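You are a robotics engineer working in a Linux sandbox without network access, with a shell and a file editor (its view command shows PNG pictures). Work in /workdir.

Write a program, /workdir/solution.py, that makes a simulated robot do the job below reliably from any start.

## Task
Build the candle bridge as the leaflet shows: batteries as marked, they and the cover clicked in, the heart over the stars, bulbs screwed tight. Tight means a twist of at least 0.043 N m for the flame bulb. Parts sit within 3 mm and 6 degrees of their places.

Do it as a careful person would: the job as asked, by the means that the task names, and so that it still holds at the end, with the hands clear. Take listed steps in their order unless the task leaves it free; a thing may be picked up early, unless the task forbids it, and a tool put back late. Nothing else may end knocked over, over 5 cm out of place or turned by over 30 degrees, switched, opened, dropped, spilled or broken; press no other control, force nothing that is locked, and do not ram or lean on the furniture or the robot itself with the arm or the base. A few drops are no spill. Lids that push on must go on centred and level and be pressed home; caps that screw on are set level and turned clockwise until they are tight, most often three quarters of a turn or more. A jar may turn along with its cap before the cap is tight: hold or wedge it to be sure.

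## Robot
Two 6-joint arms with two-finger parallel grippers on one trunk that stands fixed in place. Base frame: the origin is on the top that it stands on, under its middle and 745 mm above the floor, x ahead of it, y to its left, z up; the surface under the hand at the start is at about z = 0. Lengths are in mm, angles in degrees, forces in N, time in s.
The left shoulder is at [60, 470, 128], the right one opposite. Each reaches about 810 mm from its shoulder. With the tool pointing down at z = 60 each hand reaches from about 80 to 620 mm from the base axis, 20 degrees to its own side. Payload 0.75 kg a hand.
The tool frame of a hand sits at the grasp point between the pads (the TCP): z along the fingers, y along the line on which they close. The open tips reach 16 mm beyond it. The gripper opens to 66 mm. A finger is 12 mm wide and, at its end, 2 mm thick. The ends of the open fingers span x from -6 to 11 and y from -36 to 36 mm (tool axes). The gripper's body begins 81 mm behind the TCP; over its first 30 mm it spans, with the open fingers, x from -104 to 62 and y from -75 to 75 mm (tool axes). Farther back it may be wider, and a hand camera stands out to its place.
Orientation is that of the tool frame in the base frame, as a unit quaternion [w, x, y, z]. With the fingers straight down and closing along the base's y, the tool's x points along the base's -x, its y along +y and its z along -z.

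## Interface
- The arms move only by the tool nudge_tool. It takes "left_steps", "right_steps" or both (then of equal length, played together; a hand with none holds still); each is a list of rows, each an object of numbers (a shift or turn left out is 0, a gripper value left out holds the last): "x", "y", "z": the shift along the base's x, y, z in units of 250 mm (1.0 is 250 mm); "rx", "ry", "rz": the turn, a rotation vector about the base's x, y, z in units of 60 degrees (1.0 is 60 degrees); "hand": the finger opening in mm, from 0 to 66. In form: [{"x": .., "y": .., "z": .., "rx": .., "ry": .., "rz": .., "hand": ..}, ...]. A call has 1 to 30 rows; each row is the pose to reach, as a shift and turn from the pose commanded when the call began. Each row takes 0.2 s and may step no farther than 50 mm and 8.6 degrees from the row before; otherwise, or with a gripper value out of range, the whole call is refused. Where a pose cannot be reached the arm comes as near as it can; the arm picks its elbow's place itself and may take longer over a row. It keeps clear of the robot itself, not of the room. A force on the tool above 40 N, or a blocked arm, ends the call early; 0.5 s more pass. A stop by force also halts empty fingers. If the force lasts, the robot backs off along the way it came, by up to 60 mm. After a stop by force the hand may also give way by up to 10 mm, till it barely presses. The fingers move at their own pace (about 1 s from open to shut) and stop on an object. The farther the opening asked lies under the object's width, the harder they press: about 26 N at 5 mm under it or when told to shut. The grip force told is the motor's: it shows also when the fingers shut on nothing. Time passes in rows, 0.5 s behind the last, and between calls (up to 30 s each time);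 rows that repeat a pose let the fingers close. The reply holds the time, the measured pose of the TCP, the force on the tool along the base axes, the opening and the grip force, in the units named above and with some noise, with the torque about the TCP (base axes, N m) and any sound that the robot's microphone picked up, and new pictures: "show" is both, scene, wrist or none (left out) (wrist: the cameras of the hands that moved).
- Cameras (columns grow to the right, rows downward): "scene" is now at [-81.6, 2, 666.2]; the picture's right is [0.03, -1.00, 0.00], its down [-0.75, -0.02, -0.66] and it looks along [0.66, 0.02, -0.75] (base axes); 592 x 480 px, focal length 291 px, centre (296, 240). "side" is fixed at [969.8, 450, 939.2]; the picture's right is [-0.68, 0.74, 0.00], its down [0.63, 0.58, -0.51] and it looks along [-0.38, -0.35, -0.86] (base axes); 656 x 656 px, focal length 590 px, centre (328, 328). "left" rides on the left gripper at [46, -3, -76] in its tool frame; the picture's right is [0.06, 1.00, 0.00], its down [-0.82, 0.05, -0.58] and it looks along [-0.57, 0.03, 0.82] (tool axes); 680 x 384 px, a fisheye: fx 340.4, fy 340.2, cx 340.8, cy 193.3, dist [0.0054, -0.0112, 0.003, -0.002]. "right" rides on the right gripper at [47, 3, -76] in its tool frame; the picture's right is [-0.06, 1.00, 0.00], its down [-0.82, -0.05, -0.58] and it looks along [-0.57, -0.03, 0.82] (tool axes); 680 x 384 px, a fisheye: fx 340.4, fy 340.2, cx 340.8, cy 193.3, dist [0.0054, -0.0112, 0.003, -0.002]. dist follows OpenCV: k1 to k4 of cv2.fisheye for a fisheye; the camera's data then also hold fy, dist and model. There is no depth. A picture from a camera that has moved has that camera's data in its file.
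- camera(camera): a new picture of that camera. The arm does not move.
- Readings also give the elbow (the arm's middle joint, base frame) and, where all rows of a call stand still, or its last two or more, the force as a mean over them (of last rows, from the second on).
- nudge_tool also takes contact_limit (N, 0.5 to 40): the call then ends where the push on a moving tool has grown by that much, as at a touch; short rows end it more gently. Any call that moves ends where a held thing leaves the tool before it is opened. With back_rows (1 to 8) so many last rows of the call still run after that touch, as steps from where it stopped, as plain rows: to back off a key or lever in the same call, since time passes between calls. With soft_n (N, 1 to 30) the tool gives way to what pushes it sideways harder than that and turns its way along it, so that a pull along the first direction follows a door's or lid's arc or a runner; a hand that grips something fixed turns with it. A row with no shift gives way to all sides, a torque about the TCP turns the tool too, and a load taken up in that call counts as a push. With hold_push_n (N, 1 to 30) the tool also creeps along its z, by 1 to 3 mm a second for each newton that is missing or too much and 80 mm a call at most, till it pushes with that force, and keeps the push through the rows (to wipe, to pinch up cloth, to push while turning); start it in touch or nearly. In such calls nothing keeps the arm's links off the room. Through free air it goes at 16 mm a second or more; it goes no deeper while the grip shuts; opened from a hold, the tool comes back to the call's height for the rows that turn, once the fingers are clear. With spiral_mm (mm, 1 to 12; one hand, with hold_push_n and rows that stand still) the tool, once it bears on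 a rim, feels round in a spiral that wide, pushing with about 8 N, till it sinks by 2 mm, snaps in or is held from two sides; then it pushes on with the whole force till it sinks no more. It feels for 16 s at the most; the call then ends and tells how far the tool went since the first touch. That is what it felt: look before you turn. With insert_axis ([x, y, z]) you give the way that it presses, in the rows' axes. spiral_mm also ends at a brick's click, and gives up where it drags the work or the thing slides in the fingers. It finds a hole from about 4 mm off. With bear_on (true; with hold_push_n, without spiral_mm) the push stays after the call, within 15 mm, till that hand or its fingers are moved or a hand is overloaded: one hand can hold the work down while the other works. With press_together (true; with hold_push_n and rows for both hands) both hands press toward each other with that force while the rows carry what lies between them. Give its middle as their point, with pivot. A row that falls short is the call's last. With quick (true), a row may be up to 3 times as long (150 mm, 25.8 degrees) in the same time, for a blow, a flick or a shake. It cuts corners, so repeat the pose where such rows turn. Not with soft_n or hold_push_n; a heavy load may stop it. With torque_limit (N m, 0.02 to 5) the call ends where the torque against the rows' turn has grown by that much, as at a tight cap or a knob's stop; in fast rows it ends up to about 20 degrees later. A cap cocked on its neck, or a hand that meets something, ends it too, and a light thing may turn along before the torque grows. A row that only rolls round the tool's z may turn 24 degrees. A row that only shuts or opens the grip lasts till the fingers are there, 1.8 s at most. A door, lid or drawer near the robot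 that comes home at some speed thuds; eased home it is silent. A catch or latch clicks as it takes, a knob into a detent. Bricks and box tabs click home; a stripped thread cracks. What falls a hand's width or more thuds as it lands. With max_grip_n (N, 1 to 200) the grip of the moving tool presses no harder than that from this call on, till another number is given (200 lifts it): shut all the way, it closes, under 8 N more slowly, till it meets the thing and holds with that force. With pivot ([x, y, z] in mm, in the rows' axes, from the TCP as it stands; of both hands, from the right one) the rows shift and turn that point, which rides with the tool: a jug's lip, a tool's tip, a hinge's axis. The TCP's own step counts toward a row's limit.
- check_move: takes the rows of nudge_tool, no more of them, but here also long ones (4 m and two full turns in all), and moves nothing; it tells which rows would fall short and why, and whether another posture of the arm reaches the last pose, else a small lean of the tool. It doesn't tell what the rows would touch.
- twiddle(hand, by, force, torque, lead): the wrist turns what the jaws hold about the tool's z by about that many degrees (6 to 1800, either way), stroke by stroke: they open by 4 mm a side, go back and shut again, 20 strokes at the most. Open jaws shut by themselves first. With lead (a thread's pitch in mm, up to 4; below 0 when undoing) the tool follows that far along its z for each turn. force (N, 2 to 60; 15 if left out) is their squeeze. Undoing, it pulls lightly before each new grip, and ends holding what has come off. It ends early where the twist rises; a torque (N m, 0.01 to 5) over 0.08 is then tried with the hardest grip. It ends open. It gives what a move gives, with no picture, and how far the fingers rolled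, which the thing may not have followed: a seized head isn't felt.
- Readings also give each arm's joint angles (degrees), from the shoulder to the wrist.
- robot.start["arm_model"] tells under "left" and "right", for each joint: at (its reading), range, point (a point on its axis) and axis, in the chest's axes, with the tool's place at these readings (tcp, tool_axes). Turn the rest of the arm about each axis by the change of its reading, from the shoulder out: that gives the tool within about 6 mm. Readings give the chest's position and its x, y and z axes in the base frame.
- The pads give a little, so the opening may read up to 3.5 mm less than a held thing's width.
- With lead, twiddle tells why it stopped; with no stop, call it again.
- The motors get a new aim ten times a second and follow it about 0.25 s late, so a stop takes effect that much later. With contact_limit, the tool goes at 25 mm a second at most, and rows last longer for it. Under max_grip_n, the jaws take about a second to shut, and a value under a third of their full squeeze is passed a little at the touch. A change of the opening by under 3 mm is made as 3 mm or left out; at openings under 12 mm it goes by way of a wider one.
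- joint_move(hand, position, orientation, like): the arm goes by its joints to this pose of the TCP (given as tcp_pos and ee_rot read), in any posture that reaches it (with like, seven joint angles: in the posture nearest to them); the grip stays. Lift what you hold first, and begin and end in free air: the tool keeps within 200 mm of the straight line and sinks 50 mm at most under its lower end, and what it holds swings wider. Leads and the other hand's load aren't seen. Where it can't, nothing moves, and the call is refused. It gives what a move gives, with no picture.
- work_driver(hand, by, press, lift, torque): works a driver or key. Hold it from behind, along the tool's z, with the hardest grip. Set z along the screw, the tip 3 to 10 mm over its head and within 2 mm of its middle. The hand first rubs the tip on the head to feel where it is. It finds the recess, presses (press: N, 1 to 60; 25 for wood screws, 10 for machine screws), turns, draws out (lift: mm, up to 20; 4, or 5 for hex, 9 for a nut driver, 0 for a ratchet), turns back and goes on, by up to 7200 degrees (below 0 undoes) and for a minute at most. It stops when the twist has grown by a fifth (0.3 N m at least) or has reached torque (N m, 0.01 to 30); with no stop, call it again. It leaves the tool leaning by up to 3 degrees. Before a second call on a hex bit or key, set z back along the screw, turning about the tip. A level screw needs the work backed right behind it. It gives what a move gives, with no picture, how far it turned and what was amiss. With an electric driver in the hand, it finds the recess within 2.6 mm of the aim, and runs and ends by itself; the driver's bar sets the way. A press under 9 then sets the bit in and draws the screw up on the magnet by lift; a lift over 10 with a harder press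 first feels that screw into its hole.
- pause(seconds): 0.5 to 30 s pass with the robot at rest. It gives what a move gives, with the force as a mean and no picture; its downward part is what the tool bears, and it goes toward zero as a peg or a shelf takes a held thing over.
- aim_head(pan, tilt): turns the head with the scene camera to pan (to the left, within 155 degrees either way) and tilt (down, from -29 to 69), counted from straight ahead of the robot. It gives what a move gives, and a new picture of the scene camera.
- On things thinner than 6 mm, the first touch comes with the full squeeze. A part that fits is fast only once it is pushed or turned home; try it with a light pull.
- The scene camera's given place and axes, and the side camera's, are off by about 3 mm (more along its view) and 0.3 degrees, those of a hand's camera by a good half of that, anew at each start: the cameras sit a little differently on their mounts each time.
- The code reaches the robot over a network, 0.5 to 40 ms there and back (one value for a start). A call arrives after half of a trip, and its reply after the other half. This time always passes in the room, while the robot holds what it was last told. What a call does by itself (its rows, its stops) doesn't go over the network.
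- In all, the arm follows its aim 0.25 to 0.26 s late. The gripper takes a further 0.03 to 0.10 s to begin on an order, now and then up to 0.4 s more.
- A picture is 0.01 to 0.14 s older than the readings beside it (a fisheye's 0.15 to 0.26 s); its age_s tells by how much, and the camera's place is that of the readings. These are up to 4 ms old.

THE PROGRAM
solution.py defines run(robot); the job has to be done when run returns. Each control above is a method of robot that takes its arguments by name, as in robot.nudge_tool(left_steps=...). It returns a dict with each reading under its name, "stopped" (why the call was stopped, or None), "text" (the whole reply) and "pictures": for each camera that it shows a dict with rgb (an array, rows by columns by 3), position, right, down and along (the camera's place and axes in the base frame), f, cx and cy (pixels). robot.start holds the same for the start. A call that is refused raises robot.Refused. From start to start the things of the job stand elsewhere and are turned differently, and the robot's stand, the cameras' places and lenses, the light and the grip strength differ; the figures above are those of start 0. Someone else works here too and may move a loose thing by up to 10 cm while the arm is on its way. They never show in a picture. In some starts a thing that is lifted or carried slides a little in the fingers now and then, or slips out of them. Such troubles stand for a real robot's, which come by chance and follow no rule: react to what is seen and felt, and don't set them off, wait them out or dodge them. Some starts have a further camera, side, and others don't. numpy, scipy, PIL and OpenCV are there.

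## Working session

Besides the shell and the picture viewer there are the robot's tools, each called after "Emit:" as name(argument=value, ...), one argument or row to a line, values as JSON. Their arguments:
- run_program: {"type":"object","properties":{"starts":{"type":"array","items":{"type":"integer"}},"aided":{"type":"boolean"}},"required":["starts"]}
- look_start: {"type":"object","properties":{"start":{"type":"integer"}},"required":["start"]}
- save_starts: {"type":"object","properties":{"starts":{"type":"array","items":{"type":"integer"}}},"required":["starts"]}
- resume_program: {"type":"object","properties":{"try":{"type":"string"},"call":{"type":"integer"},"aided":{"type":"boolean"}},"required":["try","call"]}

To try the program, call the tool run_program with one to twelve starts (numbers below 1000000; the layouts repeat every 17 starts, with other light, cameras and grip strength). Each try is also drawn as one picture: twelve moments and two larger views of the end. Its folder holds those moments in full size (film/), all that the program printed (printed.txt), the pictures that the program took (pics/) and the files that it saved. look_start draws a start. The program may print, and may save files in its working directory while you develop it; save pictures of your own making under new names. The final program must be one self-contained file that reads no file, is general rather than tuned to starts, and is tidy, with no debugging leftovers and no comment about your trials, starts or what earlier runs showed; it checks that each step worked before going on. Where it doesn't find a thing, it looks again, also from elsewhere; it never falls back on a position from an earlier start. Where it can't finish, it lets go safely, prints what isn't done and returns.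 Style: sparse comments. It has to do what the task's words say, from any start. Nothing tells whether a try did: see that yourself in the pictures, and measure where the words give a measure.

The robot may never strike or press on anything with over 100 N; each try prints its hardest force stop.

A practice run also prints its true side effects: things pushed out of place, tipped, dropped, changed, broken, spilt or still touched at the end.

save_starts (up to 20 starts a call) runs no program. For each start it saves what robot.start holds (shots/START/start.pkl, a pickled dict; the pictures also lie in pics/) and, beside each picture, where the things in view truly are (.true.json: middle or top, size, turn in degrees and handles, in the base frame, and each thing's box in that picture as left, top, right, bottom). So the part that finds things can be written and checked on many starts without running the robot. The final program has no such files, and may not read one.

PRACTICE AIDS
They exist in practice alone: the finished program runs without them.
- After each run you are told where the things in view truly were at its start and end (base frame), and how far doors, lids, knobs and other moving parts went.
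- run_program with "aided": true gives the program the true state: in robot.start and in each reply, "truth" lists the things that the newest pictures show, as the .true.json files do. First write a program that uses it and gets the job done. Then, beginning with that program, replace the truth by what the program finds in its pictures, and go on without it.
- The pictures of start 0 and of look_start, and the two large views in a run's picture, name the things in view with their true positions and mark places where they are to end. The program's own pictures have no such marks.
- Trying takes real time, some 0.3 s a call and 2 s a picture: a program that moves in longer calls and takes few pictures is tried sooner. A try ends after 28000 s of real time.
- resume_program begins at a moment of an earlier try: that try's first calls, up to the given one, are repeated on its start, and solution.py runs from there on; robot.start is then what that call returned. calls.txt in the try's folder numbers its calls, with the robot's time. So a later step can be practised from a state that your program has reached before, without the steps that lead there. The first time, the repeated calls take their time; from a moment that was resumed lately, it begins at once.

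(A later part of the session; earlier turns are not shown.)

```bash
cd /workdir && cat src/10_geom.py src/20_shapes.py
```

```text
"""Builds the advent candle bridge: batteries, cover, arch, drip rings, sleeves, bulbs.

Parts are located by fitting their edges in the hand cameras. The same fits calibrate each arm, whose
readings are off by degrees. Lengths are in mm and angles in degrees; poses are 4x4 matrices.
"""
import cv2
import numpy as np
from scipy.ndimage import gaussian_filter1d, map_coordinates
from scipy.spatial import ConvexHull
from scipy.spatial.transform import Rotation

X, Y, Z = np.eye(3)
RAD = np.pi / 180


# ---------------------------------------------------------------- geometry

def unit(v):
    return v / (np.linalg.norm(v, axis=-1, keepdims=True) + 1e-12)


def norm(v):
    return float(np.linalg.norm(v))


def wrap(angle):
    return (angle + 180) % 360 - 180


def heading(v):
    return np.degrees(np.arctan2(v[1], v[0]))


def angle_between(a, b):
    return np.degrees(np.arccos(np.clip(unit(a) @ unit(b), -1, 1)))


def at(x=0., y=0., z=0.):
    T = np.eye(4)
    T[:3, 3] = x, y, z
    return T


def turn(vector):
    T = np.eye(4)
    T[:3, :3] = cv2.Rodrigues(np.asarray(vector, float) * RAD)[0]
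    return T


def flat(x, y, z, yaw):
    return at(x, y, z) @ turn(Z * yaw)


def pos(T):
    return T[:3, 3].copy()


def yaw_of(T):
    return heading(T[:3, 0])


def lean_of(T):
    return angle_between(T[:3, 2], Z)


def rotvec(T):
    return Rotation.from_matrix(T[:3, :3]).as_rotvec(degrees=True)


def inv(T):
    return np.linalg.inv(T)


def carry(T, points):
    return np.asarray(points, float) @ T[:3, :3].T + T[:3, 3]


def shifted(T, shift):
    return at(*shift) @ T


def twisted(T, twist, about=None):
    """T turned by twist[3:] about a point (its own origin by default), then shifted by twist[:3]."""
    about = pos(T) if about is None else about
    return at(*(about + twist[:3])) @ turn(twist[3:]) @ at(*-about) @ T


def twist_between(A, B):
    return np.r_[pos(B) - pos(A), rotvec(B @ inv(A))]


def lever(r):
    """Maps a twist about a point to the same twist about the point r further on."""
    A = np.eye(6)
    A[:3, 3:] = np.cross(np.eye(3), r).T * RAD
    return A


def downward(yaw, tilt=0., toward=None):
    """Fingers down with the camera facing yaw; the tips are swung out by tilt toward a heading."""
    toward = yaw if toward is None else toward
    return turn(Z * toward) @ turn(-Y * tilt) @ turn(Z * (yaw - toward)) @ turn(Y * 180)


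# ---------------------------------------------------------------- part models

# An edge is sought as a rise, from outside to inside, of one of these mixes of log R, G, B, or as any change.
MIXES = np.array([[1, -1, 0], [.33, .33, .33], [-.33, -.33, -.33], [-.6, 0, .6], [.6, 0, -.6], [-1.2, 1.2, 0],
                  [1, -2, 1], [0, 0, .8], [0, 0, 0]], np.float32)
RED, LIGHT, DARK, BLUE, GOLD, GREEN, GREY, PALE, ANY = range(len(MIXES))


class Shape:
    """Visible edges and occluding convex solids of a rigid thing."""

    def __init__(self):
        self.sharp, self.round, self.solids, self.corners = [], [], [], []

    def solid(self, points):
        self.solids.append(np.unique(ConvexHull(points).equations.round(5), axis=0))
        self.corners.append(np.array(points, float))
        return self

    def box(self, low, high):
        return self.solid([(x, y, z) for x in (low[0], high[0]) for y in (low[1], high[1]) for z in (low[2], high[2])])

    def edge(self, a, b, face, side, kind, crease=None, gap=4.):
        """An edge of the face with normal `face`; `side` is the normal of the face beyond it."""
        a, b = np.array(a, float), np.array(b, float)
        n = max(2, int(norm(b - a) / gap))
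        points = a + (np.arange(n)[:, None] + .7) / (n + .4) * (b - a)
        self._add(points, unit(b - a), face, side, kind, crease)
        return self

    def _add(self, points, along, face, side, kind, crease):
        columns = [np.broadcast_to(v, points.shape) for v in (points, along, face, side)]
        kinds = np.tile([-1 if k is None else k for k in (kind, crease)], (len(points), 1))
        self.sharp.append(np.hstack(columns + [kinds]))

    def outline(self, corners, face, kind, crease=None, gap=4., hole=False, skip=()):
        corners = np.array(corners, float)
        area = np.cross(corners, np.roll(corners, -1, 0)).sum(0) @ face
        for i, (a, b) in enumerate(zip(corners, np.roll(corners, -1, 0))):
            if i not in skip:
                side = unit(np.cross(b - a, face)) * np.sign(area) * (-1 if hole else 1)
                self.edge(a, b, face, side, kind, crease, gap)
        return self

    def circle(self, centre, radius, face, kind, crease=None, hole=False, n=28):
        u = unit(np.cross(face, X if abs(face[0]) < .9 else Y))
        t = np.arange(n)[:, None] * 2 * np.pi / n
        out = np.cos(t) * u + np.sin(t) * np.cross(face, u)
        self._add(np.array(centre) + radius * out, np.cross(face, out), face, -out if hole else out, kind, crease)
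        return self

    def foot(self, centre, radius, axis, kind, n=28):
        """The far rim of a cylinder, seen past its wall."""
        u = unit(np.cross(axis, X if abs(axis[0]) < .9 else Y))
        t = np.arange(n)[:, None] * 2 * np.pi / n
        out = np.cos(t) * u + np.sin(t) * np.cross(axis, u)
        self._add(np.array(centre) + radius * out, np.cross(axis, out), out, -axis, kind, None)
        return self

    def turned(self, origin, axis, profile, kind, gap=3., solid=True):
        """The silhouette of a body of revolution; profile lists (height, radius)."""
        h, r = np.array(profile, float).T
        if kind is not None:
            n = max(2, int((h[-1] - h[0]) / gap))
            s = h[0] + (np.arange(n) + .6) / (n + .2) * (h[-1] - h[0])
            slope = (np.interp(s + .5, h, r) - np.interp(s - .5, h, r))
            self.round.append(np.c_[np.array(origin) + s[:, None] * axis, np.tile(axis, (n, 1)),
                                    np.interp(s, h, r), slope, np.full(n, kind)])
        if solid:
            u = unit(np.cross(axis, X if abs(axis[0]) < .9 else Y))
            t = np.arange(12)[:, None] * np.pi / 6
            out = np.cos(t) * u + np.sin(t) * np.cross(axis, u)
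            few = slice(None, None, max(1, len(h) // 4))
            self.solid(np.vstack([np.array(origin) + a * axis + b * out for a, b in zip(h[few], r[few])]))
        return self

    def block(self, low, high, kind, crease=None, gap=4., solid=True):
        (a, b, c), (d, e, f) = low, high
        top = np.array([(a, b, f), (d, b, f), (d, e, f), (a, e, f)], float)
        self.outline(top, Z, kind, crease, gap)
        for i, normal in enumerate((-Y, X, Y, -X)):
            p, q, down = top[i], top[(i + 1) % 4], Z * (c - f)
            self.outline([p, q, q + down, p + down], normal, kind, gap=gap, skip=(0,))
        return self.box(low, high) if solid else self

    def add(self, other, T=np.eye(4), edges=True):
        R = T[:3, :3]
        for s in other.sharp if edges else ():
            self.sharp.append(np.c_[carry(T, s[:, :3]), (s[:, 3:12].reshape(-1, 3) @ R.T).reshape(-1, 9), s[:, 12:]])
        for s in other.round if edges else ():
            self.round.append(np.c_[carry(T, s[:, :3]), s[:, 3:6] @ R.T, s[:, 6:]])
        self.solids += [s @ inv(T) for s in other.solids]
        self.corners += [carry(T, c) for c in other.corners]
        return self

    def gap(self, points):
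        """How far each point lies outside the solids."""
        planes = np.vstack(self.solids)
        firsts = np.cumsum([0] + [len(s) for s in self.solids[:-1]])
        return np.maximum.reduceat(points @ planes[:, :3].T + planes[:, 3], firsts, axis=-1).min(-1)

    def hides(self, eye, points, spare=1.5, grow=0.):
        ray = points - eye
        end = 1 - spare / np.linalg.norm(ray, axis=1)
        hidden = np.zeros(len(points), bool)
        for planes in self.solids:
            rate = ray @ planes[:, :3].T
            t = -(planes[:, :3] @ eye + planes[:, 3] - grow) / np.where(abs(rate) < 1e-9, 1e-9, rate)
            enter = np.where(rate < 0, t, 0).max(1)
            hidden |= enter < np.minimum(np.where(rate >= 0, t, np.inf).min(1), end)
        return hidden

    def edges(self, eye):
        """Points on visible edges, the outward normals of their planes of sight, and their kinds."""
        found = []
        if self.sharp:
            s = np.vstack(self.sharp)
            p, along, face, side = s[:, 0:3], s[:, 3:6], s[:, 6:9], s[:, 9:12]
            sight = unit(eye - p)
            facing = (side * sight).sum(1)
            kind = np.where(facing > 0, s[:, 13], s[:, 12])
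            kind = np.where((facing > 0) & (facing < .04) & (s[:, 12] != s[:, 13]), -1, kind)
            out = unit(np.cross(sight, along))
            across = np.cross(along, face)
            out *= np.sign((out * across).sum(1) * (across * side).sum(1))[:, None]
            found.append(np.c_[p, out, kind][((face * sight).sum(1) > .08) & (kind >= 0)])
        if self.round:
            s = np.vstack(self.round)
            centre, axis, r, slope = s[:, 0:3], s[:, 3:6], s[:, 6], s[:, 7]
            height = ((eye - centre) * axis).sum(1)
            radial = eye - centre - height[:, None] * axis
            c = (r + slope * height) / (np.linalg.norm(radial, axis=1) + 1e-9)
            for sign in (1, -1):
                out = (c[:, None] * unit(radial)
                       + sign * np.sqrt(np.clip(1 - c * c, 0, 1))[:, None] * np.cross(axis, unit(radial)))
                found.append(np.c_[centre + r[:, None] * out, unit(out - slope[:, None] * axis), s[:, 8]][abs(c) < .97])
        e = np.vstack(found)
        e = e[~self.hides(eye, e[:, :3], grow=-.4)]
        return e[:, :3], e[:, 3:6], e[:, 6].astype(int)


def rectangle(x, length, width, z):
    return [(x + a * length / 2, b * width / 2, z) for a, b in ((-1, -1), (1, -1), (1, 1), (-1, 1))]


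PLINTH_TOP, SEAT_Z, SEATS = 42., 21., (-61., 0., 61.)
POSTS, STEPS, POST_TALL, TENON = (-120., -60., 0., 60., 120.), (34., 69., 104., 69., 34.), 70.5, 18.5
TRAY_Z, TRAY_LONG, TRAY_WIDE, TRAY_RIM = 4., 340., 250., 14.
SHEET = np.array([(0., -210, 0), (0, 210, 0), (-148, 210, 257), (-148, -210, 257)])
FLAME = [(10, 6), (13, 7.6), (17, 9.5), (22, 9.7), (27, 9.4), (33, 7.65), (39, 5.8), (45, 3.25), (50, .95)]


def plinth_shape(bay=True, mortises=True):
    """Origin under its middle, x toward the cells' plus ends; the stars face -y."""
    s = Shape().block((-168, -38, 0), (168, 38, PLINTH_TOP), RED, LIGHT, 6, solid=False)
    for low, high in (((-168, -38), (168, -28.2)), ((-168, 28.2), (168, 38)),
                      ((-168, -38), (-92.2, 38)), ((92.2, -38), (168, 38))):
        s.box((*low, 0), (*high, PLINTH_TOP))
    for x in (-135, 135) if mortises else ():
        s.outline(rectangle(x, 31, 19, PLINTH_TOP), Z, LIGHT, LIGHT, 3, hole=True)
    if bay:
        s.outline(rectangle(0, 184.4, 56.4, PLINTH_TOP), Z, RED, LIGHT, 4, hole=True)
        for x in SEATS:
            s.outline(rectangle(x - 6.2, 32.6, 20.4, 8.2), Z, BLUE, BLUE, 4, skip=(1, 3))
            s.edge((x + 10.1, -9, 8.2), (x + 10.1, 9, 8.2), Z, X, BLUE, BLUE, 3)
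        for x in (-91.5, -30.5, 30.5, 91.5):
            s.box((x - 5.5, -9, 8), (x + 5.5, 9, 27))
    return s


def ring_shape():
    s = Shape().turned((0, 0, 0), Z, [(0, 18), (12, 18)], GOLD, solid=False).foot((0, 0, 0), 18, Z, GOLD)
    s.circle((0, 0, 12), 18.05, Z, GOLD, LIGHT, n=36).circle((0, 0, 12), 15.75, Z, ANY, ANY, hole=True, n=32)
    s.circle((0, 0, 3.1), 7.3, Z, ANY, ANY, hole=True, n=20)
    for k in range(12):
        s.solid(carry(turn(Z * 30 * k), [(r, g * r * .27, z) for r in (15.5, 17.4) for g in (-1, 1) for z in (0, 12)]))
    return s


def sleeve_shape():
    s = Shape().turned((0, 0, 0), Z, [(0, 10.9), (65, 10.9)], PALE).foot((0, 0, 0), 10.9, Z, PALE, 24)
    return s.circle((0, 0, 65), 10.9, Z, PALE, LIGHT).circle((0, 0, 65), 7.3, Z, LIGHT, LIGHT, hole=True)


def bulb_shape():
    """Origin under its screw base."""
    return Shape().turned((0, 0, 0), Z, FLAME, GOLD, gap=1.2)


def cell_shape():
    """Origin in its middle, x toward the white plus end."""
    s = Shape().turned((0, 0, 0), X, [(-23.5, 13), (10, 13)], BLUE, gap=2., solid=False)
    s.turned((0, 0, 0), X, [(12, 13), (22, 13)], LIGHT, gap=2., solid=False)
    s.foot((-24.5, 0, 0), 12.5, X, BLUE).foot((11, 0, 0), 13, -X, BLUE).foot((22.8, 0, 0), 12.5, -X, LIGHT)
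    return s.turned((0, 0, 0), X, [(-24.5, 13), (22.8, 13)], None)


def cover_shape(kind=GREY):
    """Origin under the middle of its plate."""
    s = Shape().outline(rectangle(0, 190, 60, 2.8), Z, kind, kind, gap=3).box((-95, -30, -4), (95, 30, 3))
    return s.block((-17.5, -5.4, 3), (17.5, 5.4, 16.5), ANY, gap=3)


def post_shape(stem=True):
    s = Shape().turned((0, 0, 0), Z, [(0, 6.5), (POST_TALL, 6.5)], None)
    if stem:
        s.turned((0, 0, 0), Z, [(1, 6.5), (58, 6.5)], ANY, solid=False).foot((0, 0, 0), 6.5, Z, DARK, 12)
        s.turned((0, 0, 0), Z, [(60, 6.5), (69.5, 6.5)], ANY, solid=False).foot((0, 0, 59.2), 6.5, Z, GOLD, 14)
    return s.circle((0, 0, POST_TALL), 4.7, Z, LIGHT, LIGHT, hole=True, n=16)


def arch_shape(posts=True):
    """Origin between the shoulders of its tenons; the heart faces -y."""
    s = Shape()
    half = [(0, 68), (115, 0), (155, 0), (155, 34), (90, 34), (90, 69), (30, 69), (30, 104)]
    profile = half + [(-x, z) for x, z in half[:0:-1]]
    for y in (-12, 12):
        s.outline([(x, y, z) for x, z in profile], Y * np.sign(y), ANY, ANY, gap=5)
    for (x, long), z in zip(((-122.5, 65), (-60, 60), (0, 60), (60, 60), (122.5, 65)), STEPS):
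        s.outline(rectangle(x, long, 24, z), Z, ANY, gap=5, skip=(3,) if x > 0 else (1,) if x < 0 else ())
    for sign in (-1, 1):
        for piece in ([(0, 68), (30, 50.3), (30, 104), (0, 104)], [(30, 50.3), (90, 14.8), (90, 69), (30, 69)],
                      [(90, 14.8), (115, 0), (155, 0), (155, 34), (90, 34)]):
            s.solid([(sign * x, y, z) for x, z in piece for y in (-12, 12)])
    for x, z in zip(POSTS, STEPS) if posts else ():
        s.add(post_shape(), at(x, 0, z))
    return s


def tray_shape():
    s = Shape()
    for axis, along, a, b in ((X, Y, TRAY_LONG / 2, TRAY_WIDE / 2), (Y, X, TRAY_WIDE / 2, TRAY_LONG / 2)):
        for out in (axis, -axis):
            ends = [out * a + along * (b - 20) * k for k in (-1, 1)]
            wall = unit(out - .35 * Z)
            s.edge(ends[0] + Z * TRAY_RIM, ends[1] + Z * TRAY_RIM, Z, wall, GREEN, gap=6)
            s.edge(ends[0] - 5 * out, ends[1] - 5 * out, wall, -Z, GREEN, gap=6)
            s.solid([end - out * k + Z * z for end in ends for k, z in ((6, 0), (9, 0), (1, TRAY_RIM), (5, TRAY_RIM))])
    return s


def leaflet_shape():
    """Origin in the middle of the sheet's foot, which faces x."""
    normal = unit(np.array([257., 0, 148]))
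    s = Shape().outline(SHEET, normal, PALE, gap=10).outline(SHEET, -normal, PALE, gap=10)
    s.outline(rectangle(-95, 188, 420, 1), Z, BLUE, BLUE, gap=8, skip=(1,))
    return s.solid(np.vstack([SHEET, SHEET - 2 * normal]))


def upper_arm_shape():
    """Origin at the shoulder, z along the link."""
    return Shape().solid([(x, sign * y, z) for sign in (-1, 1) for x, y, z in (
        (-22, 20, -15), (22, 20, -15), (-22, 47, 262), (-22, 47, 325), (82, 47, 272), (82, 47, 325))])


def finger_shape(opening):
    """The fingers in the tool frame."""
    s = Shape()
    rows = [(17.5, -3, 8, -.1, 3.3), (-20, -18, 14, 3.5, 25.8), (-38, -29, 20, 3.6, 27), (-50, -34, 30, 4.5, 28),
            (-70, -37, 30, 6, 28)]
    for sign in (-1, 1):
        for pair in zip(rows, rows[1:]):
            s.solid([(x, sign * (opening / 2 + y), z) for z, *xy in pair for x in xy[:2] for y in xy[2:]])
    return s


def fingertip_shape(opening):
    s = Shape()
    for sign in (-1, 1):
        a, b, c, d, e = (np.array([(-2.37, .43, 17.12), (7.51, .43, 17.12), (-15.54, 4.05, -20), (7.51, 3.18, 17.12),
                                   (13.41, 25.31, -20)]) + Y * opening / 2) * (1, sign, 1)
        s.edge(a, b, -sign * Y, Z, DARK, gap=1.).edge(a, c, -sign * Y, -X, DARK, gap=2.)
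        s.edge(d, e, X, sign * Y, DARK, gap=2.)
    return s
```

```bash
cd /workdir && cat src/30_view.py src/35_find.py
```

```text
# ---------------------------------------------------------------- pictures and fitting

class View:
    """A picture with the pose of its camera and whatever blocks its sight."""

    def __init__(self, picture):
        self.rgb = picture['rgb'].astype(np.float32)
        u, _, v = np.linalg.svd(np.c_[picture['right'], picture['down'], picture['along']])
        self.pose = at(*picture['position'])
        self.pose[:3, :3] = u @ v
        self.f = np.array([picture['f'], picture.get('fy', picture['f'])])
        self.centre = np.array([picture['cx'], picture['cy']]) - .5
        self.dist = picture.get('dist')
        self.log = np.log(cv2.GaussianBlur(self.rgb, (0, 0), .8) + 12)
        self.blocker = Shape()
        self.doubt = np.zeros((6, 0))
        self._slopes = {}

    def _bend(self, t):
        return t * (1 + t * t * np.polyval(self.dist[::-1], t * t))

    def pixels(self, q):
        if self.dist is None:
            return q[..., :2] / np.maximum(q[..., 2:], 1e-3) * self.f + self.centre
        r = np.hypot(q[..., 0], q[..., 1]) + 1e-9
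        t = np.minimum(np.arctan2(r, q[..., 2]), 1.5)
        return q[..., :2] * (self._bend(t) / r)[..., None] * self.f + self.centre

    def project(self, points):
        return self.pixels(carry(inv(self.pose), points))

    def mm_per_px(self, q):
        return np.linalg.norm(q, axis=-1) / self.f[0]

    def rays(self, uv):
        m = (np.asarray(uv, float) - self.centre) / self.f
        r = np.linalg.norm(m, axis=-1, keepdims=True) + 1e-9
        t = np.arctan(r) if self.dist is None else r
        for _ in range(0 if self.dist is None else 4):
            t = t + r - self._bend(t)
        return np.concatenate([m / r * np.sin(t), np.cos(t)], -1) @ self.pose[:3, :3].T

    def on_level(self, uv, z):
        d = self.rays(uv)
        return pos(self.pose) + d * (z - self.pose[2, 3]) / np.minimum(d[..., 2:], -.02)

    def inside(self, uv, rim=4):
        h, w = self.rgb.shape[:2]
        ok = (uv[..., 0] > rim) & (uv[..., 0] < w - 1 - rim) & (uv[..., 1] > rim) & (uv[..., 1] < h - 1 - rim)
        return ok if self.dist is None else ok & (np.linalg.norm(uv - self.centre, axis=-1) < 355)

    def clear(self, q):
        """Which points (camera frame) the picture can show."""
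        return self.inside(self.pixels(q)) & ~self.blocker.hides(np.zeros(3), q, spare=0, grow=1.2)

    def slopes(self, blur):
        if blur not in self._slopes:
            smooth = cv2.GaussianBlur(self.log, (0, 0), blur)
            self._slopes[blur] = [np.gradient(smooth, axis=a) * 2.5 * np.hypot(blur, 1.3) for a in (1, 0)]
        return self._slopes[blur]

    def sample(self, image, uv):
        uv = uv.astype(np.float32)
        return cv2.remap(image, uv[..., 0], uv[..., 1], cv2.INTER_LINEAR, borderMode=cv2.BORDER_REPLICATE)


class Fit:
    """Fits a shape to a view. The columns of `slack` are the one-sigma twists that its pose may take."""

    def __init__(self, view, shape, pose, slack, camera=True, search=True):
        self.view, self.shape, self.prior = view, shape, pose
        self.doubt = view.doubt if camera else np.zeros((6, 0))
        self.k = self.doubt.shape[1]
        self.slack = slack
        self.basis = np.c_[-lever(pos(pose) - pos(view.pose)) @ self.doubt, slack]
        self.z = np.zeros(self.basis.shape[1])
        self.information = np.zeros((len(self.z),) * 2)
        self.seen = self.matched = 0
        self.scatter = np.inf
        best = None
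        for z in self._starts() if search else [self.z]:
            self.z = z
            for reach in (7, 5, 3.5, 2.5, 2.5):
                self._refine(reach)
            merit = self.matched - .4 * self.seen - self.z @ self.z
            if best is None or merit > best[0]:
                best = merit, self.z, self.information, self.seen, self.matched, self.scatter
        _, self.z, self.information, self.seen, self.matched, self.scatter = best
        self.camera, self.pose = self._poses(self.z)
        self.share = self.matched / max(self.seen, 1)

    def _poses(self, z):
        return (twisted(self.view.pose, self.doubt @ z[:self.k]), twisted(self.prior, self.slack @ z[self.k:]))

    def _edges(self, z, everywhere=False):
        camera, pose = self._poses(z)
        T = inv(camera) @ pose
        p, out, kind = self.shape.edges(pos(inv(T)))
        q, out = carry(T, p), out @ T[:3, :3].T
        keep = self.view.inside(self.view.pixels(q), -30) if everywhere else self.view.clear(q)
        q, out, kind = q[keep], out[keep], kind[keep]
        R = camera[:3, :3]
        arm = (q - pos(T)) @ R.T
        basis = np.c_[-lever(pos(pose) - pos(camera)) @ self.doubt, self.slack]
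        moves = basis[None, :3] + np.cross(basis[3:].T[None] * RAD, arm[:, None]).transpose(0, 2, 1)
        return q, out, kind, np.einsum('ji,njk->nik', R, moves)

    def _starts(self):
        """Promising poses from a random search over the prior, narrowed in rounds."""
        view, rng = self.view, np.random.default_rng(0)
        q, out, kind, moves = self._edges(self.z, everywhere=True)
        if len(q) < 6:
            return [self.z]
        pick = rng.permutation(len(q))[:220]
        q, out, kind, moves = q[pick], out[pick], kind[pick], moves[pick]
        uv, mix = view.pixels(q), MIXES[np.where(kind == ANY, LIGHT, kind)]
        normal = unit(view.pixels(q + .2 * out) - uv)
        grid = np.stack(np.meshgrid(np.arange(0, view.rgb.shape[1], 4.), np.arange(0, view.rgb.shape[0], 4.)), -1)
        rays = view.rays(grid.reshape(-1, 2)) @ view.pose[:3, :3]
        usable = view.clear(rays * np.median(np.linalg.norm(q, axis=1))).reshape(grid.shape[:2]).astype(np.float32)
        sensitivity = (view.pixels(q[:, None] + .02 * moves.transpose(0, 2, 1)) - uv[:, None]) / .02
        gain, axes = np.linalg.eigh(np.einsum('nia,nja->ij', sensitivity, sensitivity) / len(q))
        gain = np.sqrt(np.maximum(gain, 1e-9))
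        if gain.max() < 1.5:
            return [self.z]

        def score(zs, blur):
            p = view.pixels(q + np.einsum('nik,sk->sni', moves, zs))
            gx, gy = (np.einsum('snc,nc->sn', view.sample(g, p), mix) for g in view.slopes(blur))
            rise = -(gx * normal[:, 0] + gy * normal[:, 1])
            rise = np.where(kind == ANY, abs(rise), rise)
            rise = np.clip((rise - .6 * abs(gx * normal[:, 1] - gy * normal[:, 0])) / .3, 0, 1)
            ok = view.sample(usable, p / 4) * view.inside(p)
            return (rise * ok + .25 * (1 - ok)).mean(1) - .004 * (zs * zs).sum(1)

        live = gain > .7
        zs = (rng.normal(size=(int(np.clip(60 * gain.max(), 300, 3000)), len(gain))) * 1.3 * live) @ axes.T
        starts = zs[:0]
        for blur, step in ((5., 7.), (5., 5.), (3., 3.5), (3., 2.5), (1.5, 2.), (1.5, 0.)):
            if blur > gain.max() and step:
                continue
            order = np.argsort(-score(zs, blur))
            starts = []
            for z in zs[order[:400]]:
                if len(starts) < 12 and all(norm((z - s) @ axes * gain) > 3 + step for s in starts):
                    starts.append(z)
            noise = rng.normal(size=(70 * len(starts), len(gain))) * np.minimum(step / gain, .8) * live
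            zs = np.vstack([starts, np.repeat(starts, 70, 0) + noise @ axes.T])
        return starts[:3]

    def _offsets(self, q, out, kind, reach):
        """How far out (px) the picture's edge lies from each model point, and how sure that is."""
        view = self.view
        t = np.arange(-reach - 4, reach + 4.1, .5)
        uv = view.pixels(q[:, None] + out[:, None] * (view.mm_per_px(q)[:, None] * t)[..., None])
        slope = -gaussian_filter1d(view.sample(view.log, uv), 1.5, axis=1, order=1) * 8
        rise = np.where(kind[:, None] == ANY, .5 * np.linalg.norm(slope, axis=2),
                        np.einsum('ntc,nc->nt', slope, MIXES[kind]))
        peak = (rise[:, 8:-8] >= rise[:, 7:-9]) & (rise[:, 8:-8] >= rise[:, 9:-7])
        merit = np.minimum(rise[:, 8:-8], .5) * peak * np.exp(-.5 * (t[8:-8] / reach) ** 2)
        rows, i = np.arange(len(q)), merit.argmax(1) + 8
        strength = np.where(merit.max(1) > 0, rise[rows, i], 0)

        # The edge lies where the colour changes fastest between the colours on its two sides.
        colour = view.sample(view.rgb, uv)
        change = unit(colour[rows, i + 5] - colour[rows, i - 5])
        steep = gaussian_filter1d(np.einsum('ntc,nc->nt', colour, change), 2., order=1)
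        i = i - 3 + steep[rows[:, None], i[:, None] + np.arange(-3, 4)].argmax(1)
        a, b, c = steep[rows, i - 1], steep[rows, i], steep[rows, i + 1]
        offset = t[i] + .25 * np.clip((a - c) / np.minimum(a - 2 * b + c, -1e-6), -1, 1)
        return offset, np.clip((strength - .05) / .1, 0, 1)

    def _refine(self, reach):
        q, out, kind, moves = self._edges(self.z)
        self.seen, self.matched = len(q), 0
        if len(q) < 4:
            return
        offset, sure = self._offsets(q, out, kind, reach)
        J = np.einsum('ni,nik->nk', out, moves) / self.view.mm_per_px(q)[:, None]
        step, spread = np.zeros(len(self.z)), reach / 4
        for _ in range(6):
            miss = offset - J @ step
            weight = sure / (1 + (miss / spread) ** 2) ** 2 / (1.5 * spread) ** 2
            self.information = J.T @ (weight[:, None] * J)
            step = np.linalg.solve(self.information + np.eye(len(step)), J.T @ (weight * offset) - self.z)
        self.z = self.z + step
        miss = abs(offset - J @ step)
        good = (sure > .3) & (miss < 1.2)
        self.matched = int(good.sum())
        self.scatter = float(np.sqrt(np.mean(miss[good] ** 2))) if good.any() else np.inf

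    def good(self, share=.55, count=20):
        return self.share >= share and self.matched >= count


def slack(shift=0., rise=0., tilt=0., spin=0.):
    """Twists for a thing that stands on a level surface."""
    return np.diag([shift, shift, rise, tilt, tilt, spin])

# ---------------------------------------------------------------- finding things by colour

def coloured(log, name):
    """Which pixels (log R, G, B) have a thing's colour."""
    warm, yellow, light = log[..., 0] - log[..., 1], log[..., 1] - log[..., 2], log.mean(-1)
    return {'red': (warm > .48) & (yellow < .62 * warm),
            'green': (warm < .01) & (yellow > .08) & (yellow < .5),
            'blue': (warm < .04) & (yellow < -.04),
            'gold': (yellow > .6) & (warm < .8 * yellow),
            'grey': (abs(warm - .07) < .08) & (abs(yellow - .08) < .11) & (light > 3.7) & (light < 4.7),
            'pale': (abs(warm - .07) < .09) & (yellow < .28) & (yellow > .03),
            'white': (abs(warm - .07) < .09) & (yellow < .28) & (yellow > .03) & (light > 4.6)}[name]


def scan(view, colour, level, long, wide, yaws, xs=(230, 720), ys=(-620, 620), cell=4.):
    """The pose at which a level rectangle best covers a colour, and how well it does."""
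    x, y = np.meshgrid(np.arange(*xs, cell), np.arange(*ys, cell))
    uv = view.project(np.stack([x, y, 0 * x + level], -1))
    mask = (coloured(view.sample(view.log, uv), colour) & view.inside(uv)).astype(np.float32)
    r = int(np.hypot(long, wide) / 2 / cell) + 6
    grid = np.stack(np.meshgrid(*[np.arange(-r, r + 1) * cell] * 2), -1)
    best = -np.inf, None
    for yaw in yaws:
        out = (abs(grid @ turn(Z * yaw)[:2, :2]) - (long / 2, wide / 2)).max(-1)
        kernel = ((out < 0) - .7 * ((out >= 0) & (out < 20))) / (out < 0).sum()
        score = cv2.filter2D(mask, -1, kernel.astype(np.float32), borderType=cv2.BORDER_CONSTANT)
        i = np.unravel_index(score.argmax(), score.shape)
        if score[i] > best[0]:
            best = score[i], flat(x[i], y[i], 0, yaw)
    return best[1], best[0]
```

```bash
cd /workdir && cat src/40_arm.py
```

```text
# ---------------------------------------------------------------- arms

UPPER, FORE, HAND, BEND, STRETCH = 305.85, 300., 199.9, 11.227, 600.
JOINT_LOW, JOINT_HIGH = np.array([-120, -70, 14, -170, 8, -171]), np.array([120, 68, 160, 170, 123, 171])
MOUNTS = {'left': at(46.6, -2.65, -76.1) @ turn([-28.06, -26.42, 83.62]),
          'right': at(46.9, 2.45, -76.3) @ turn([-26.9, -28.45, 90.22])}
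WANDER = np.array([1.2, 1.2, 1.2, .3, .3, .3])
STILL = np.array([.025, .12, .12, .08, .08, .12])
SOFTNESS = np.array([0, 12., 14., 40., 40., 0]) / 1000
OPEN = 66.
UPPER_ARM = upper_arm_shape()


class Trouble(Exception):
    """A step went wrong in a way that calls for a fresh look."""


def links(q):
    """Frames at the elbow, the wrist and the grasp point, from the shoulder."""
    elbow = turn(Z * q[0]) @ turn(Y * (q[1] + BEND)) @ at(z=UPPER)
    wrist = elbow @ turn(Y * (q[2] - BEND)) @ at(z=FORE)
    return elbow, wrist, wrist @ turn(Z * q[3]) @ turn(Y * q[4]) @ turn(Z * q[5]) @ at(z=HAND)


def joints(T):
    w = carry(T, -Z * HAND)
    d = np.clip(norm(w), 100, UPPER + FORE - .01)
    shoulder = angle_between(w, Z) - np.arccos((d * d + UPPER ** 2 - FORE ** 2) / (2 * d * UPPER)) / RAD - BEND
    elbow = 180 - np.arccos((UPPER ** 2 + FORE ** 2 - d * d) / (2 * UPPER * FORE)) / RAD + BEND
    M = (turn(Z * heading(w)) @ turn(Y * (shoulder + elbow))).T @ T
    return np.array([heading(w), shoulder, elbow, heading(M[:3, 2]), angle_between(M[:3, 2], Z),
                     heading((-M[2, 0], M[2, 1]))])


def jacobian(q):
    T = links(q)[2]
    return np.array([twist_between(T, links(q + d * 1e-3)[2]) * 1e3 for d in np.eye(6)]).T


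def lag(q, way, weight=0.):
    """How far each joint's command must lead it, against weight and friction, when it moves that way."""
    elbow, wrist, tool = (pos(T) @ turn(Z * q[0])[:3, 0] for T in links(q))
    out = (elbow + wrist) / 2
    up = np.array([.17, -.5, .05, .13, .12, .15])
    down = -np.array([.17, .9 + .003 * out, .85, .13, .3, .15])
    return (up + down) / 2 + way * (up - down) / 2 + weight * jacobian(q)[2] * SOFTNESS


def line(A, B, step=30.):
    """Poses from A to B, easing in and out."""
    w = twist_between(A, B)
    n = int(np.ceil(1.5 * max(norm(w[:3]) / step, norm(w[3:]) / min(6., step / 2), 1)))
    return [twisted(A, w * s * s * (3 - 2 * s)) for s in np.arange(1, n + 1) / n]


def hand_points(opening):
    """Points on the hull of the gripper, in the tool frame."""
    fingers = np.vstack(finger_shape(opening).corners).reshape(-1, 2, 4, 3)
    points = [np.linspace(fingers[:, 0], fingers[:, 1], 4).reshape(-1, 3)]
    for x, long, wide, top in ((8.5, 107, 150, -111), (-74.5, 59, 72, -150)):
        face = np.array(rectangle(x, long, wide, -81))
        rim = np.linspace(face, np.roll(face, 1, 0), 14, endpoint=False).reshape(-1, 3)
        points += [rim, (rim[::3] + face.mean(0)) / 2, rim[::3] * (1, 1, 0) + Z * top]
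    return np.vstack(points)


class Arm:
    """One arm. Poses given to it and taken from it are true ones: it learns its own errors from its camera."""

    def __init__(self, robot, side):
        self.robot, self.side = robot, side
        start = robot.start
        self.base = at(*np.add(start['arm_model'][side]['point'][1], np.round(start['chest position'])))
        self.mirror = np.array([-1, 1, 1, -1, 1, -1]) if side == 'left' else np.ones(6)
        # Joint offsets, the camera's place on its mount, and a twist for what these leave unexplained nearby.
        self.errors = np.zeros(18)
        self.covariance = np.diag(np.r_[1.5, 1.2, 1.5, 3, 2.5, 2.5, 1.6, 1.6, 1.6, .15, .15, .15, WANDER] ** 2)
        self.q, self.command, self.weight = None, None, 0.
        self.held, self.grip = None, None
        self.mounted = False
        self.take(start)
        self.rest()

    # ---- state

    def take(self, reply):
        w, x, y, z = reply[self.side + '_ee_rot']
        T = at(*reply[self.side + '_tcp_pos'])
        T[:3, :3] = Rotation.from_quat([x, y, z, w]).as_matrix()
        q = np.delete(reply[self.side + '_joint angles'], 2) * self.mirror
        sureness = np.array([.5, .5, .5, .9, .9, .9])
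        J, miss = jacobian(q) * sureness[:, None], twist_between(self.base @ links(q)[2], T) * sureness
        q = q + np.linalg.solve(J.T @ J + np.eye(6), J.T @ miss)
        if self.q is not None:
            w = twist_between(links(self.q)[2], links(q)[2])
            keep = np.r_[np.ones(12), np.full(6, np.exp(-(norm(w[:3]) + 2 * norm(w[3:])) / 400))]
            self.errors *= keep
            self.covariance *= np.outer(keep, keep)
            self.covariance[12:, 12:] += np.diag(WANDER ** 2 * (1.01 - keep[12:] ** 2))
        self.q, self.reply, self.opening = q, reply, reply[self.side + '_opening']

    def _tool(self, errors):
        return twisted(self.base @ links(self.q + errors[:6])[2], errors[12:])

    def _camera(self, errors):
        return self._tool(errors) @ twisted(MOUNTS[self.side], errors[6:12])

    @property
    def pose(self):
        return self._tool(self.errors)

    @property
    def mount(self):
        return twisted(MOUNTS[self.side], self.errors[6:12])

    def joints_for(self, T):
        return joints(inv(self.base) @ twisted(T, -self.errors[12:])) - self.errors[:6]

    def stretch(self, T):
        """The distance from shoulder to wrist, as the motors would read it, or in truth if that is more."""
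        true = norm(carry(T, -Z * HAND) - pos(self.base))
        return max(true, norm(pos(links(self.joints_for(T))[1])))

    def reaches(self, T, spare=0.):
        q = self.joints_for(T)
        return self.stretch(T) <= STRETCH - spare and bool(np.all((q > JOINT_LOW) & (q < JOINT_HIGH)))

    def within(self, T, spare=6.):
        """T, drawn toward the shoulder as far as its height requires."""
        for _ in range(6):
            over = self.stretch(T) - STRETCH + spare
            if over > 0:
                T = shifted(T, unit((pos(self.base) - carry(T, -Z * HAND)) * (1, 1, 0)) * (over + .5))
        return T

    def hull(self, T, opening=None, load=True):
        """Centres and radii of balls that stand for the forearm, the gripper and what it holds."""
        elbow, wrist, _ = (pos(self.base @ frame) for frame in links(joints(inv(self.base) @ T)))
        arm = np.vstack([np.linspace(elbow, wrist, 8), np.linspace(wrist, carry(T, -Z * 135), 3)[1:]])
        hand = hand_points(self.opening if opening is None else opening)
        if self.held and load:
            hand = np.vstack([hand, carry(self.grip, np.vstack(self.held.shape.corners))])
        return np.vstack([arm, carry(T, hand)]), np.r_[np.full(len(arm), 38.), np.zeros(len(hand))]

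    def elbow_room(self, T, points):
        q = joints(inv(self.base) @ T)
        return UPPER_ARM.gap(carry(inv(self.base @ turn(Z * q[0]) @ turn(Y * q[1])), points)).min()

    # ---- seeing

    def look(self):
        picture = self.robot.camera(camera=self.side)['pictures'][self.side]
        view = View(picture)
        view.arm, view.pose = self, self._camera(self.errors)
        view.blocker = Shape().add(finger_shape(self.opening), inv(self.mount))
        view.slopes_of_camera = np.array([twist_between(view.pose, self._camera(self.errors + d * 1e-3)) * 1e3
                                          for d in np.eye(18)]).T
        J = view.slopes_of_camera
        view.doubt = np.linalg.cholesky(J @ self.covariance @ J.T + np.diag([.2, .2, .2, .06, .06, .06]) ** 2)
        return view

    def learn(self, fit):
        """Takes in what a fit has shown about the camera's pose."""
        view = fit.view
        after = np.linalg.inv(np.eye(len(fit.z)) + fit.information)[:6, :6]
        gain = self.covariance @ view.slopes_of_camera.T @ np.linalg.inv(view.doubt.T)
        self.errors = self.errors + gain @ fit.z[:6]
        self.covariance = self.covariance - gain @ (np.eye(6) - after) @ gain.T
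        view.pose, view.doubt = self._camera(self.errors), np.zeros((6, 0))
        return view.pose @ inv(fit.camera) @ fit.pose

    def find_fingertips(self):
        """Measures where the camera sits on the hand, from the open fingers in its picture."""
        view = self.look()
        view.pose, view.blocker = self.mount, Shape()
        view.doubt = np.linalg.cholesky(self.covariance[6:12, 6:12])
        fit = Fit(view, fingertip_shape(self.opening), np.eye(4), np.zeros((6, 0)))
        if fit.good(.75):
            view.slopes_of_camera = np.eye(18)[6:12]
            self.learn(fit)
            self.mounted = True

    # ---- moving

    def _rows(self, commands, hand):
        rows, last = [], self.command
        for command in commands:
            w = twist_between(last, command)
            n = int(np.ceil(max(norm(w[:3]) / 48, norm(w[3:]) / 8.3, 1e-6)))
            rows += [twisted(last, w * (k + 1) / n) for k in range(n)]
            last = command
        for i in range(0, len(rows), 20 if len(rows) > 30 else 30):
            part = rows[i:i + (20 if len(rows) > 30 else 30)]
            steps = [dict(zip(('x', 'y', 'z', 'rx', 'ry', 'rz'),
                              map(float, twist_between(self.command, row) / (250, 250, 250, 60, 60, 60))))
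                     for row in part]
            yield part[-1], [dict(step, hand=float(hand)) for step in steps] if hand is not None else steps

    def _lead(self, q, way):
        return self.base @ links(q + lag(q, way, self.weight))[2]

    def rest(self):
        """Lets the arm rest where it is, with no push. This also makes its command known again."""
        self.command = self._lead(self.q, 0)
        x, y, z, w = Rotation.from_matrix(self.command[:3, :3]).as_quat().tolist()
        self.take(self.robot.joint_move(hand=self.side, position=pos(self.command).tolist(), orientation=[w, x, y, z],
                                        like=list(self.reply[self.side + '_joint angles'])))

    def send(self, commands, hand=None, **options):
        """Plays raw commands; tells whether they ran to their end."""
        for end, steps in self._rows(commands, hand):
            self.take(self.robot.nudge_tool(**{self.side + '_steps': steps}, **options))
            if self.reply['stopped']:
                self.rest()
                return False
            self.command = end
        return True

    def glide(self, *goals, step=30., hand=None, hold=2, **options):
        """Straight lines through the goals, each joint led by its lag; the move may end in touch."""
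        poses = [self.pose]
        for goal in goals:
            poses += line(poses[-1], goal, step)
        path = [self.joints_for(T) for T in poses[1:]]
        commands, last, way = [], self.q, np.zeros(6)
        for q in path:
            moves = abs(q - last) > STILL
            way, last = np.where(moves, np.sign(q - last), way), np.where(moves, q, last)
            commands.append(self._lead(q, way))
        return self.send(commands + commands[-1:] * hold, hand, **options)

    def go(self, *goals, step=30., hand=None):
        """The same through free air."""
        if not self.glide(*goals, step=step, hand=hand):
            raise Trouble(f'the {self.side} arm was stopped on its way')

    def settle(self, T, across=.4, upright=1.5, tries=10):
        """Homes in on T through free air; joints that are in place are left idle in their play."""
        goal = self.joints_for(T)
        for _ in range(tries):
            miss = twist_between(self.pose, T)
            if norm(miss[:2]) < across and abs(miss[2]) < upright and norm(miss[3:]) < across + .15:
                return True
            need = goal - self.q
            way = np.sign(need) * (abs(need) > STILL)
            lead = joints(inv(self.base) @ self.command) - self.q
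            edge = lag(goal, .85 * way, self.weight)
            lead = edge + way * np.clip(way * (lead - edge), 0, .5)
            if not self.send([self.base @ links(np.where(way, goal, self.q) + lead)[2]] * 3):
                raise Trouble(f'the {self.side} arm was stopped on its way')
        return False

    def bear(self, T, force, rows=3):
        """Pushes straight down with about that force from T, or falls through to where the push is spent."""
        q = self.joints_for(T)
        way = np.sign(np.linalg.lstsq(jacobian(q), -np.eye(6)[2], rcond=None)[0]) * (0, 1, 1, 0, 1, 0)
        goal = self.base @ links(q + lag(q, way, self.weight - force))[2]
        return self.send(line(self.command, goal, 8.) + [goal] * rows)

    def fingers(self, opening, **options):
        self.send([self.command] * 3, opening, **options)
```

```bash
cd /workdir && cat src/45_bench.py src/50_job.py
```

```text
# ---------------------------------------------------------------- the bench: what is where, and how to get there

class Thing:
    def __init__(self, kind, shape, pose, doubt=6.):
        self.kind, self.shape, self.pose, self.doubt = kind, shape, pose, doubt


class Bench:
    def __init__(self, robot):
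        self.robot = robot
        self.left, self.right = Arm(robot, 'left'), Arm(robot, 'right')
        self.things = []

    def add(self, kind, shape, pose, doubt=6.):
        self.things.append(Thing(kind, shape, pose, doubt))
        return self.things[-1]

    def obstacles(self, skip=(), table=True):
        room = Shape().box((-2000, -2000, -50), (2000, 2000, 0)) if table else Shape()
        for thing in self.things:
            if thing not in skip and thing is not self.left.held and thing is not self.right.held:
                room.add(thing.shape, thing.pose, edges=False)
        return room

    def clearance(self, arm, poses, skip=(), opening=None, load=True):
        room = self.obstacles(skip)
        rim = carry(self.leaflet.pose, np.linspace(SHEET, np.roll(SHEET, 1, 0), 40).reshape(-1, 3))
        hulls = (arm.hull(T, opening, load) for T in poses)
        return np.array([min((room.gap(points) - radii).min(), arm.elbow_room(T, rim))
                         for T, (points, radii) in zip(poses, hulls)])

    def route(self, arm, goal, margin=22.):
        """Corner poses of a clear way to the goal: straight, or else up, across and down."""
        start = arm.pose
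        ends = self.clearance(arm, [start, goal])
        best = -np.inf, None
        for height in (None, *np.arange(max(start[2, 3], goal[2, 3]), 400, 25)):
            tops = [] if height is None else [arm.within(shifted(T, Z * (height - T[2, 3]))) for T in (start, goal)]
            corners = [start, *tops, goal]
            poses = [T for a, b in zip(corners, corners[1:]) for T in line(a, b, 40)]
            rolls = np.array([arm.joints_for(T)[[3, 5]] for T in [start, *poses]])
            if abs(np.diff(rolls, axis=0)).max() > 60 or not all(arm.reaches(T, -4) for T in poses):
                continue
            near = [np.array([norm(pos(T) - pos(end)) for T in poses]) for end in (start, goal)]
            need = np.minimum(np.minimum(ends[0] - 1 + .15 * near[0], ends[1] - 1 + .15 * near[1]), margin)
            spare = (self.clearance(arm, poses) - need).min()
            if spare > best[0]:
                best = spare, corners[1:]
            if spare >= 0:
                break
        if best[0] < -margin / 2:
            raise Trouble(f'no clear way for the {arm.side} arm')
        return best[1]

    def travel(self, arm, goal, hand=None):
        if hand is not None and abs(hand - arm.opening) > 1.5:
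            arm.fingers(hand)
        arm.go(*self.route(arm, goal), step=45.)

    def park(self, arm):
        self.travel(arm, at(310, arm.base[1, 3] * 1.08, 300) @ downward(0))

    def head_view(self):
        return View(self.robot.camera(camera='scene')['pictures']['scene'])

    def sight(self, arm, thing, shape=None, view=None, give=None, share=.5, count=25):
        """Fits a thing in the arm's picture and updates its pose and the arm's calibration."""
        view = view or arm.look()
        shape = shape or thing.shape
        fit = Fit(view, shape, thing.pose, slack(thing.doubt, .2, .05, thing.doubt / 3) if give is None else give)
        if not fit.good(share, count):
            return None
        thing.pose = arm.learn(fit) if fit.k else fit.pose
        thing.doubt = 3.
        return fit
# ---------------------------------------------------------------- the job

PINCH = np.array([2.5, 0, 12])


def up(T, height):
    return shifted(T, Z * height)


class Job(Bench):
    def survey(self):
        for arm in (self.left, self.right):
            arm.go(arm.within(up(arm.pose, 330 - arm.pose[2, 3])))
            arm.go(at(310, arm.base[1, 3] * 1.08, 300) @ downward(0), step=45.)
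            arm.find_fingertips()
        v = self.head_view()

        def find(shape, colour, level, long, wide, yaws, off=np.eye(4), **k):
            T, _ = scan(v, colour, level, long, wide, yaws, **k)
            return Fit(v, shape, T @ off, slack(10, 0, 0, 3)).pose
        self.plinth = self.add('plinth', plinth_shape(), find(plinth_shape(), 'red', 30, 336, 90, range(0, 180, 4)))
        self.ltray = self.add('tray', tray_shape(), find(tray_shape(), 'green', 8, 340, 250, range(-44, 46, 3), ys=(100, 700)))
        self.rtray = self.add('tray', tray_shape(), find(tray_shape(), 'green', 8, 340, 250, range(-44, 46, 3), ys=(-700, 0)))
        self.leaflet = self.add('leaflet', leaflet_shape(), find(leaflet_shape(), 'pale', 0, 188, 420, range(-20, 21, 2), at(94, 0, 0), xs=(0, 330), ys=(-420, 420)))
        L, R = self.ltray.pose, self.rtray.pose
        self.cells = [self.add('cell', cell_shape(), R @ flat(x, 74, 17, 90)) for x in (-25, 45, 115)]
        self.cover = self.add('cover', cover_shape(), R @ at(0, -10, 8))
        self.arch = self.add('arch', arch_shape(), R @ flat(0, -86.5, 22.5, 180))
        self.rings, self.sleeves, self.bulbs = ([self.add(k, s(), L @ at(64 * i, y, 4)) for i in range(-2, 3)] for k, s, y in (('ring', ring_shape, -75), ('sleeve', sleeve_shape, 0), ('bulb', bulb_shape, 75)))

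    # ---- handling

    def least_tilt(self, arm, poses, tilts=range(0, 42, 2), spare=16.):
        """The first tilt at which the arm reaches all of poses(tilt) with ease."""
        for ease in (spare, 4.):
            for tilt in tilts:
                if all(arm.reaches(T, ease) for T in poses(tilt)):
                    return tilt
        raise Trouble(f'out of reach of the {arm.side} arm')

    def need(self, arm, thing, **options):
        fit = self.sight(arm, thing, **options)
        if fit is None:
            raise Trouble(f'the {thing.kind} is not in sight')
        return fit

    def grasp(self, arm, thing, hold, opening, width, above, squeeze=200, weight=0., lean=0.):
        """Takes a thing; hold() gives the tool's pose for it as it was last seen."""
        def aim(height=0.):
            return up(hold() @ at(*PINCH) @ turn(X * lean) @ at(*-PINCH), height)
        self.travel(arm, arm.within(aim(above + 45)), hand=OPEN)
        self.need(arm, thing)
        arm.go(aim(above), step=20.)
        self.need(arm, thing)
        arm.fingers(opening)
        arm.settle(aim(above), 1., 3.)
        arm.go(aim(4), step=12.)
        arm.settle(aim(), .6, 1.2, tries=6)
        arm.fingers(0, max_grip_n=squeeze)
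        if not width - 4.5 < arm.opening < width + 2:
            raise Trouble(f'missed the {thing.kind}')
        # The jaws centre and square the thing; what remains of the miss is a slide and a turn between them.
        miss = inv(arm.pose) @ hold()
        slip = np.r_[carry(miss, PINCH) - PINCH, rotvec(miss)] * (1, 0, 1, 0, 1, 0)
        arm.held, arm.grip, arm.weight = thing, twisted(inv(hold()) @ thing.pose, slip, PINCH), weight

    def inspect(self, arm, view=None, shape=None, share=.5, count=20):
        """Measures how the held thing sits in the fingers."""
        view = view or arm.look()
        T = arm.pose
        give = lever(pos(T @ arm.grip) - carry(T, PINCH)) @ np.kron(np.eye(2), T[:3, :3]) @ np.diag([2, .5, 2, 2, 3, 1.5])
        fit = Fit(view, shape or arm.held.shape, T @ arm.grip, give, camera=False)
        if not fit.good(share, count):
            raise Trouble(f'the {arm.held.kind} is not in the fingers')
        arm.grip = inv(T) @ fit.pose
        view.blocker.add(arm.held.shape, inv(view.pose) @ fit.pose, edges=False)
        return view

    def release(self, arm, opening):
        arm.held.pose = arm.pose @ arm.grip
        arm.held, arm.weight = None, 0.
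        arm.fingers(opening)

    # ---- the plinth

    def berth(self, side):
        """The plinth's pose along the leaflet's foot, as far toward one arm as there is room."""
        room = self.obstacles(skip=[self.plinth], table=False)
        rim = np.array([(x, y, z) for x in np.linspace(-168, 168, 29) for y in np.linspace(-38, 38, 7) for z in (1, 12)])
        T = self.leaflet.pose @ flat(38 + 13, 0, 0, 90)
        T = T @ at(x=(self.ltray.pose[1, 3] + self.rtray.pose[1, 3]) / 2 - T[1, 3])
        for _ in range(100):
            if room.gap(carry(T @ at(x=side * 2), rim)).min() < 11:
                break
            T = T @ at(x=side * 2)
        return T

    def carry_plinth(self):
        arm, plinth, goal = self.left, self.plinth, self.berth(-1)

        def handle(pose, tilt):
            return pose @ at(0, -33.1, 35) @ downward(180, tilt) @ at(-2.5)
        tilt = self.least_tilt(arm, lambda t: [up(handle(T, t), 35) for T in (plinth.pose, goal)])
        self.grasp(arm, plinth, lambda: handle(plinth.pose, tilt), 26, 9.8, 35, weight=4.5)
        arm.go(up(arm.pose, 16), step=6.)
        self.note('lifted', arm)
        self.inspect(arm)
        arm.go(up(handle(goal, tilt), 16), step=12.)
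        self.note('moved', arm)
        self.inspect(arm)
        arm.glide(handle(goal, tilt), step=6.)
        self.note('down', arm)
        self.release(arm, 26)
        arm.go(up(arm.pose, 45), step=15.)
        plinth.pose, plinth.doubt = goal, 6.
        arm.fingers(OPEN)
        self.need(arm, plinth)
        self.park(arm)
```

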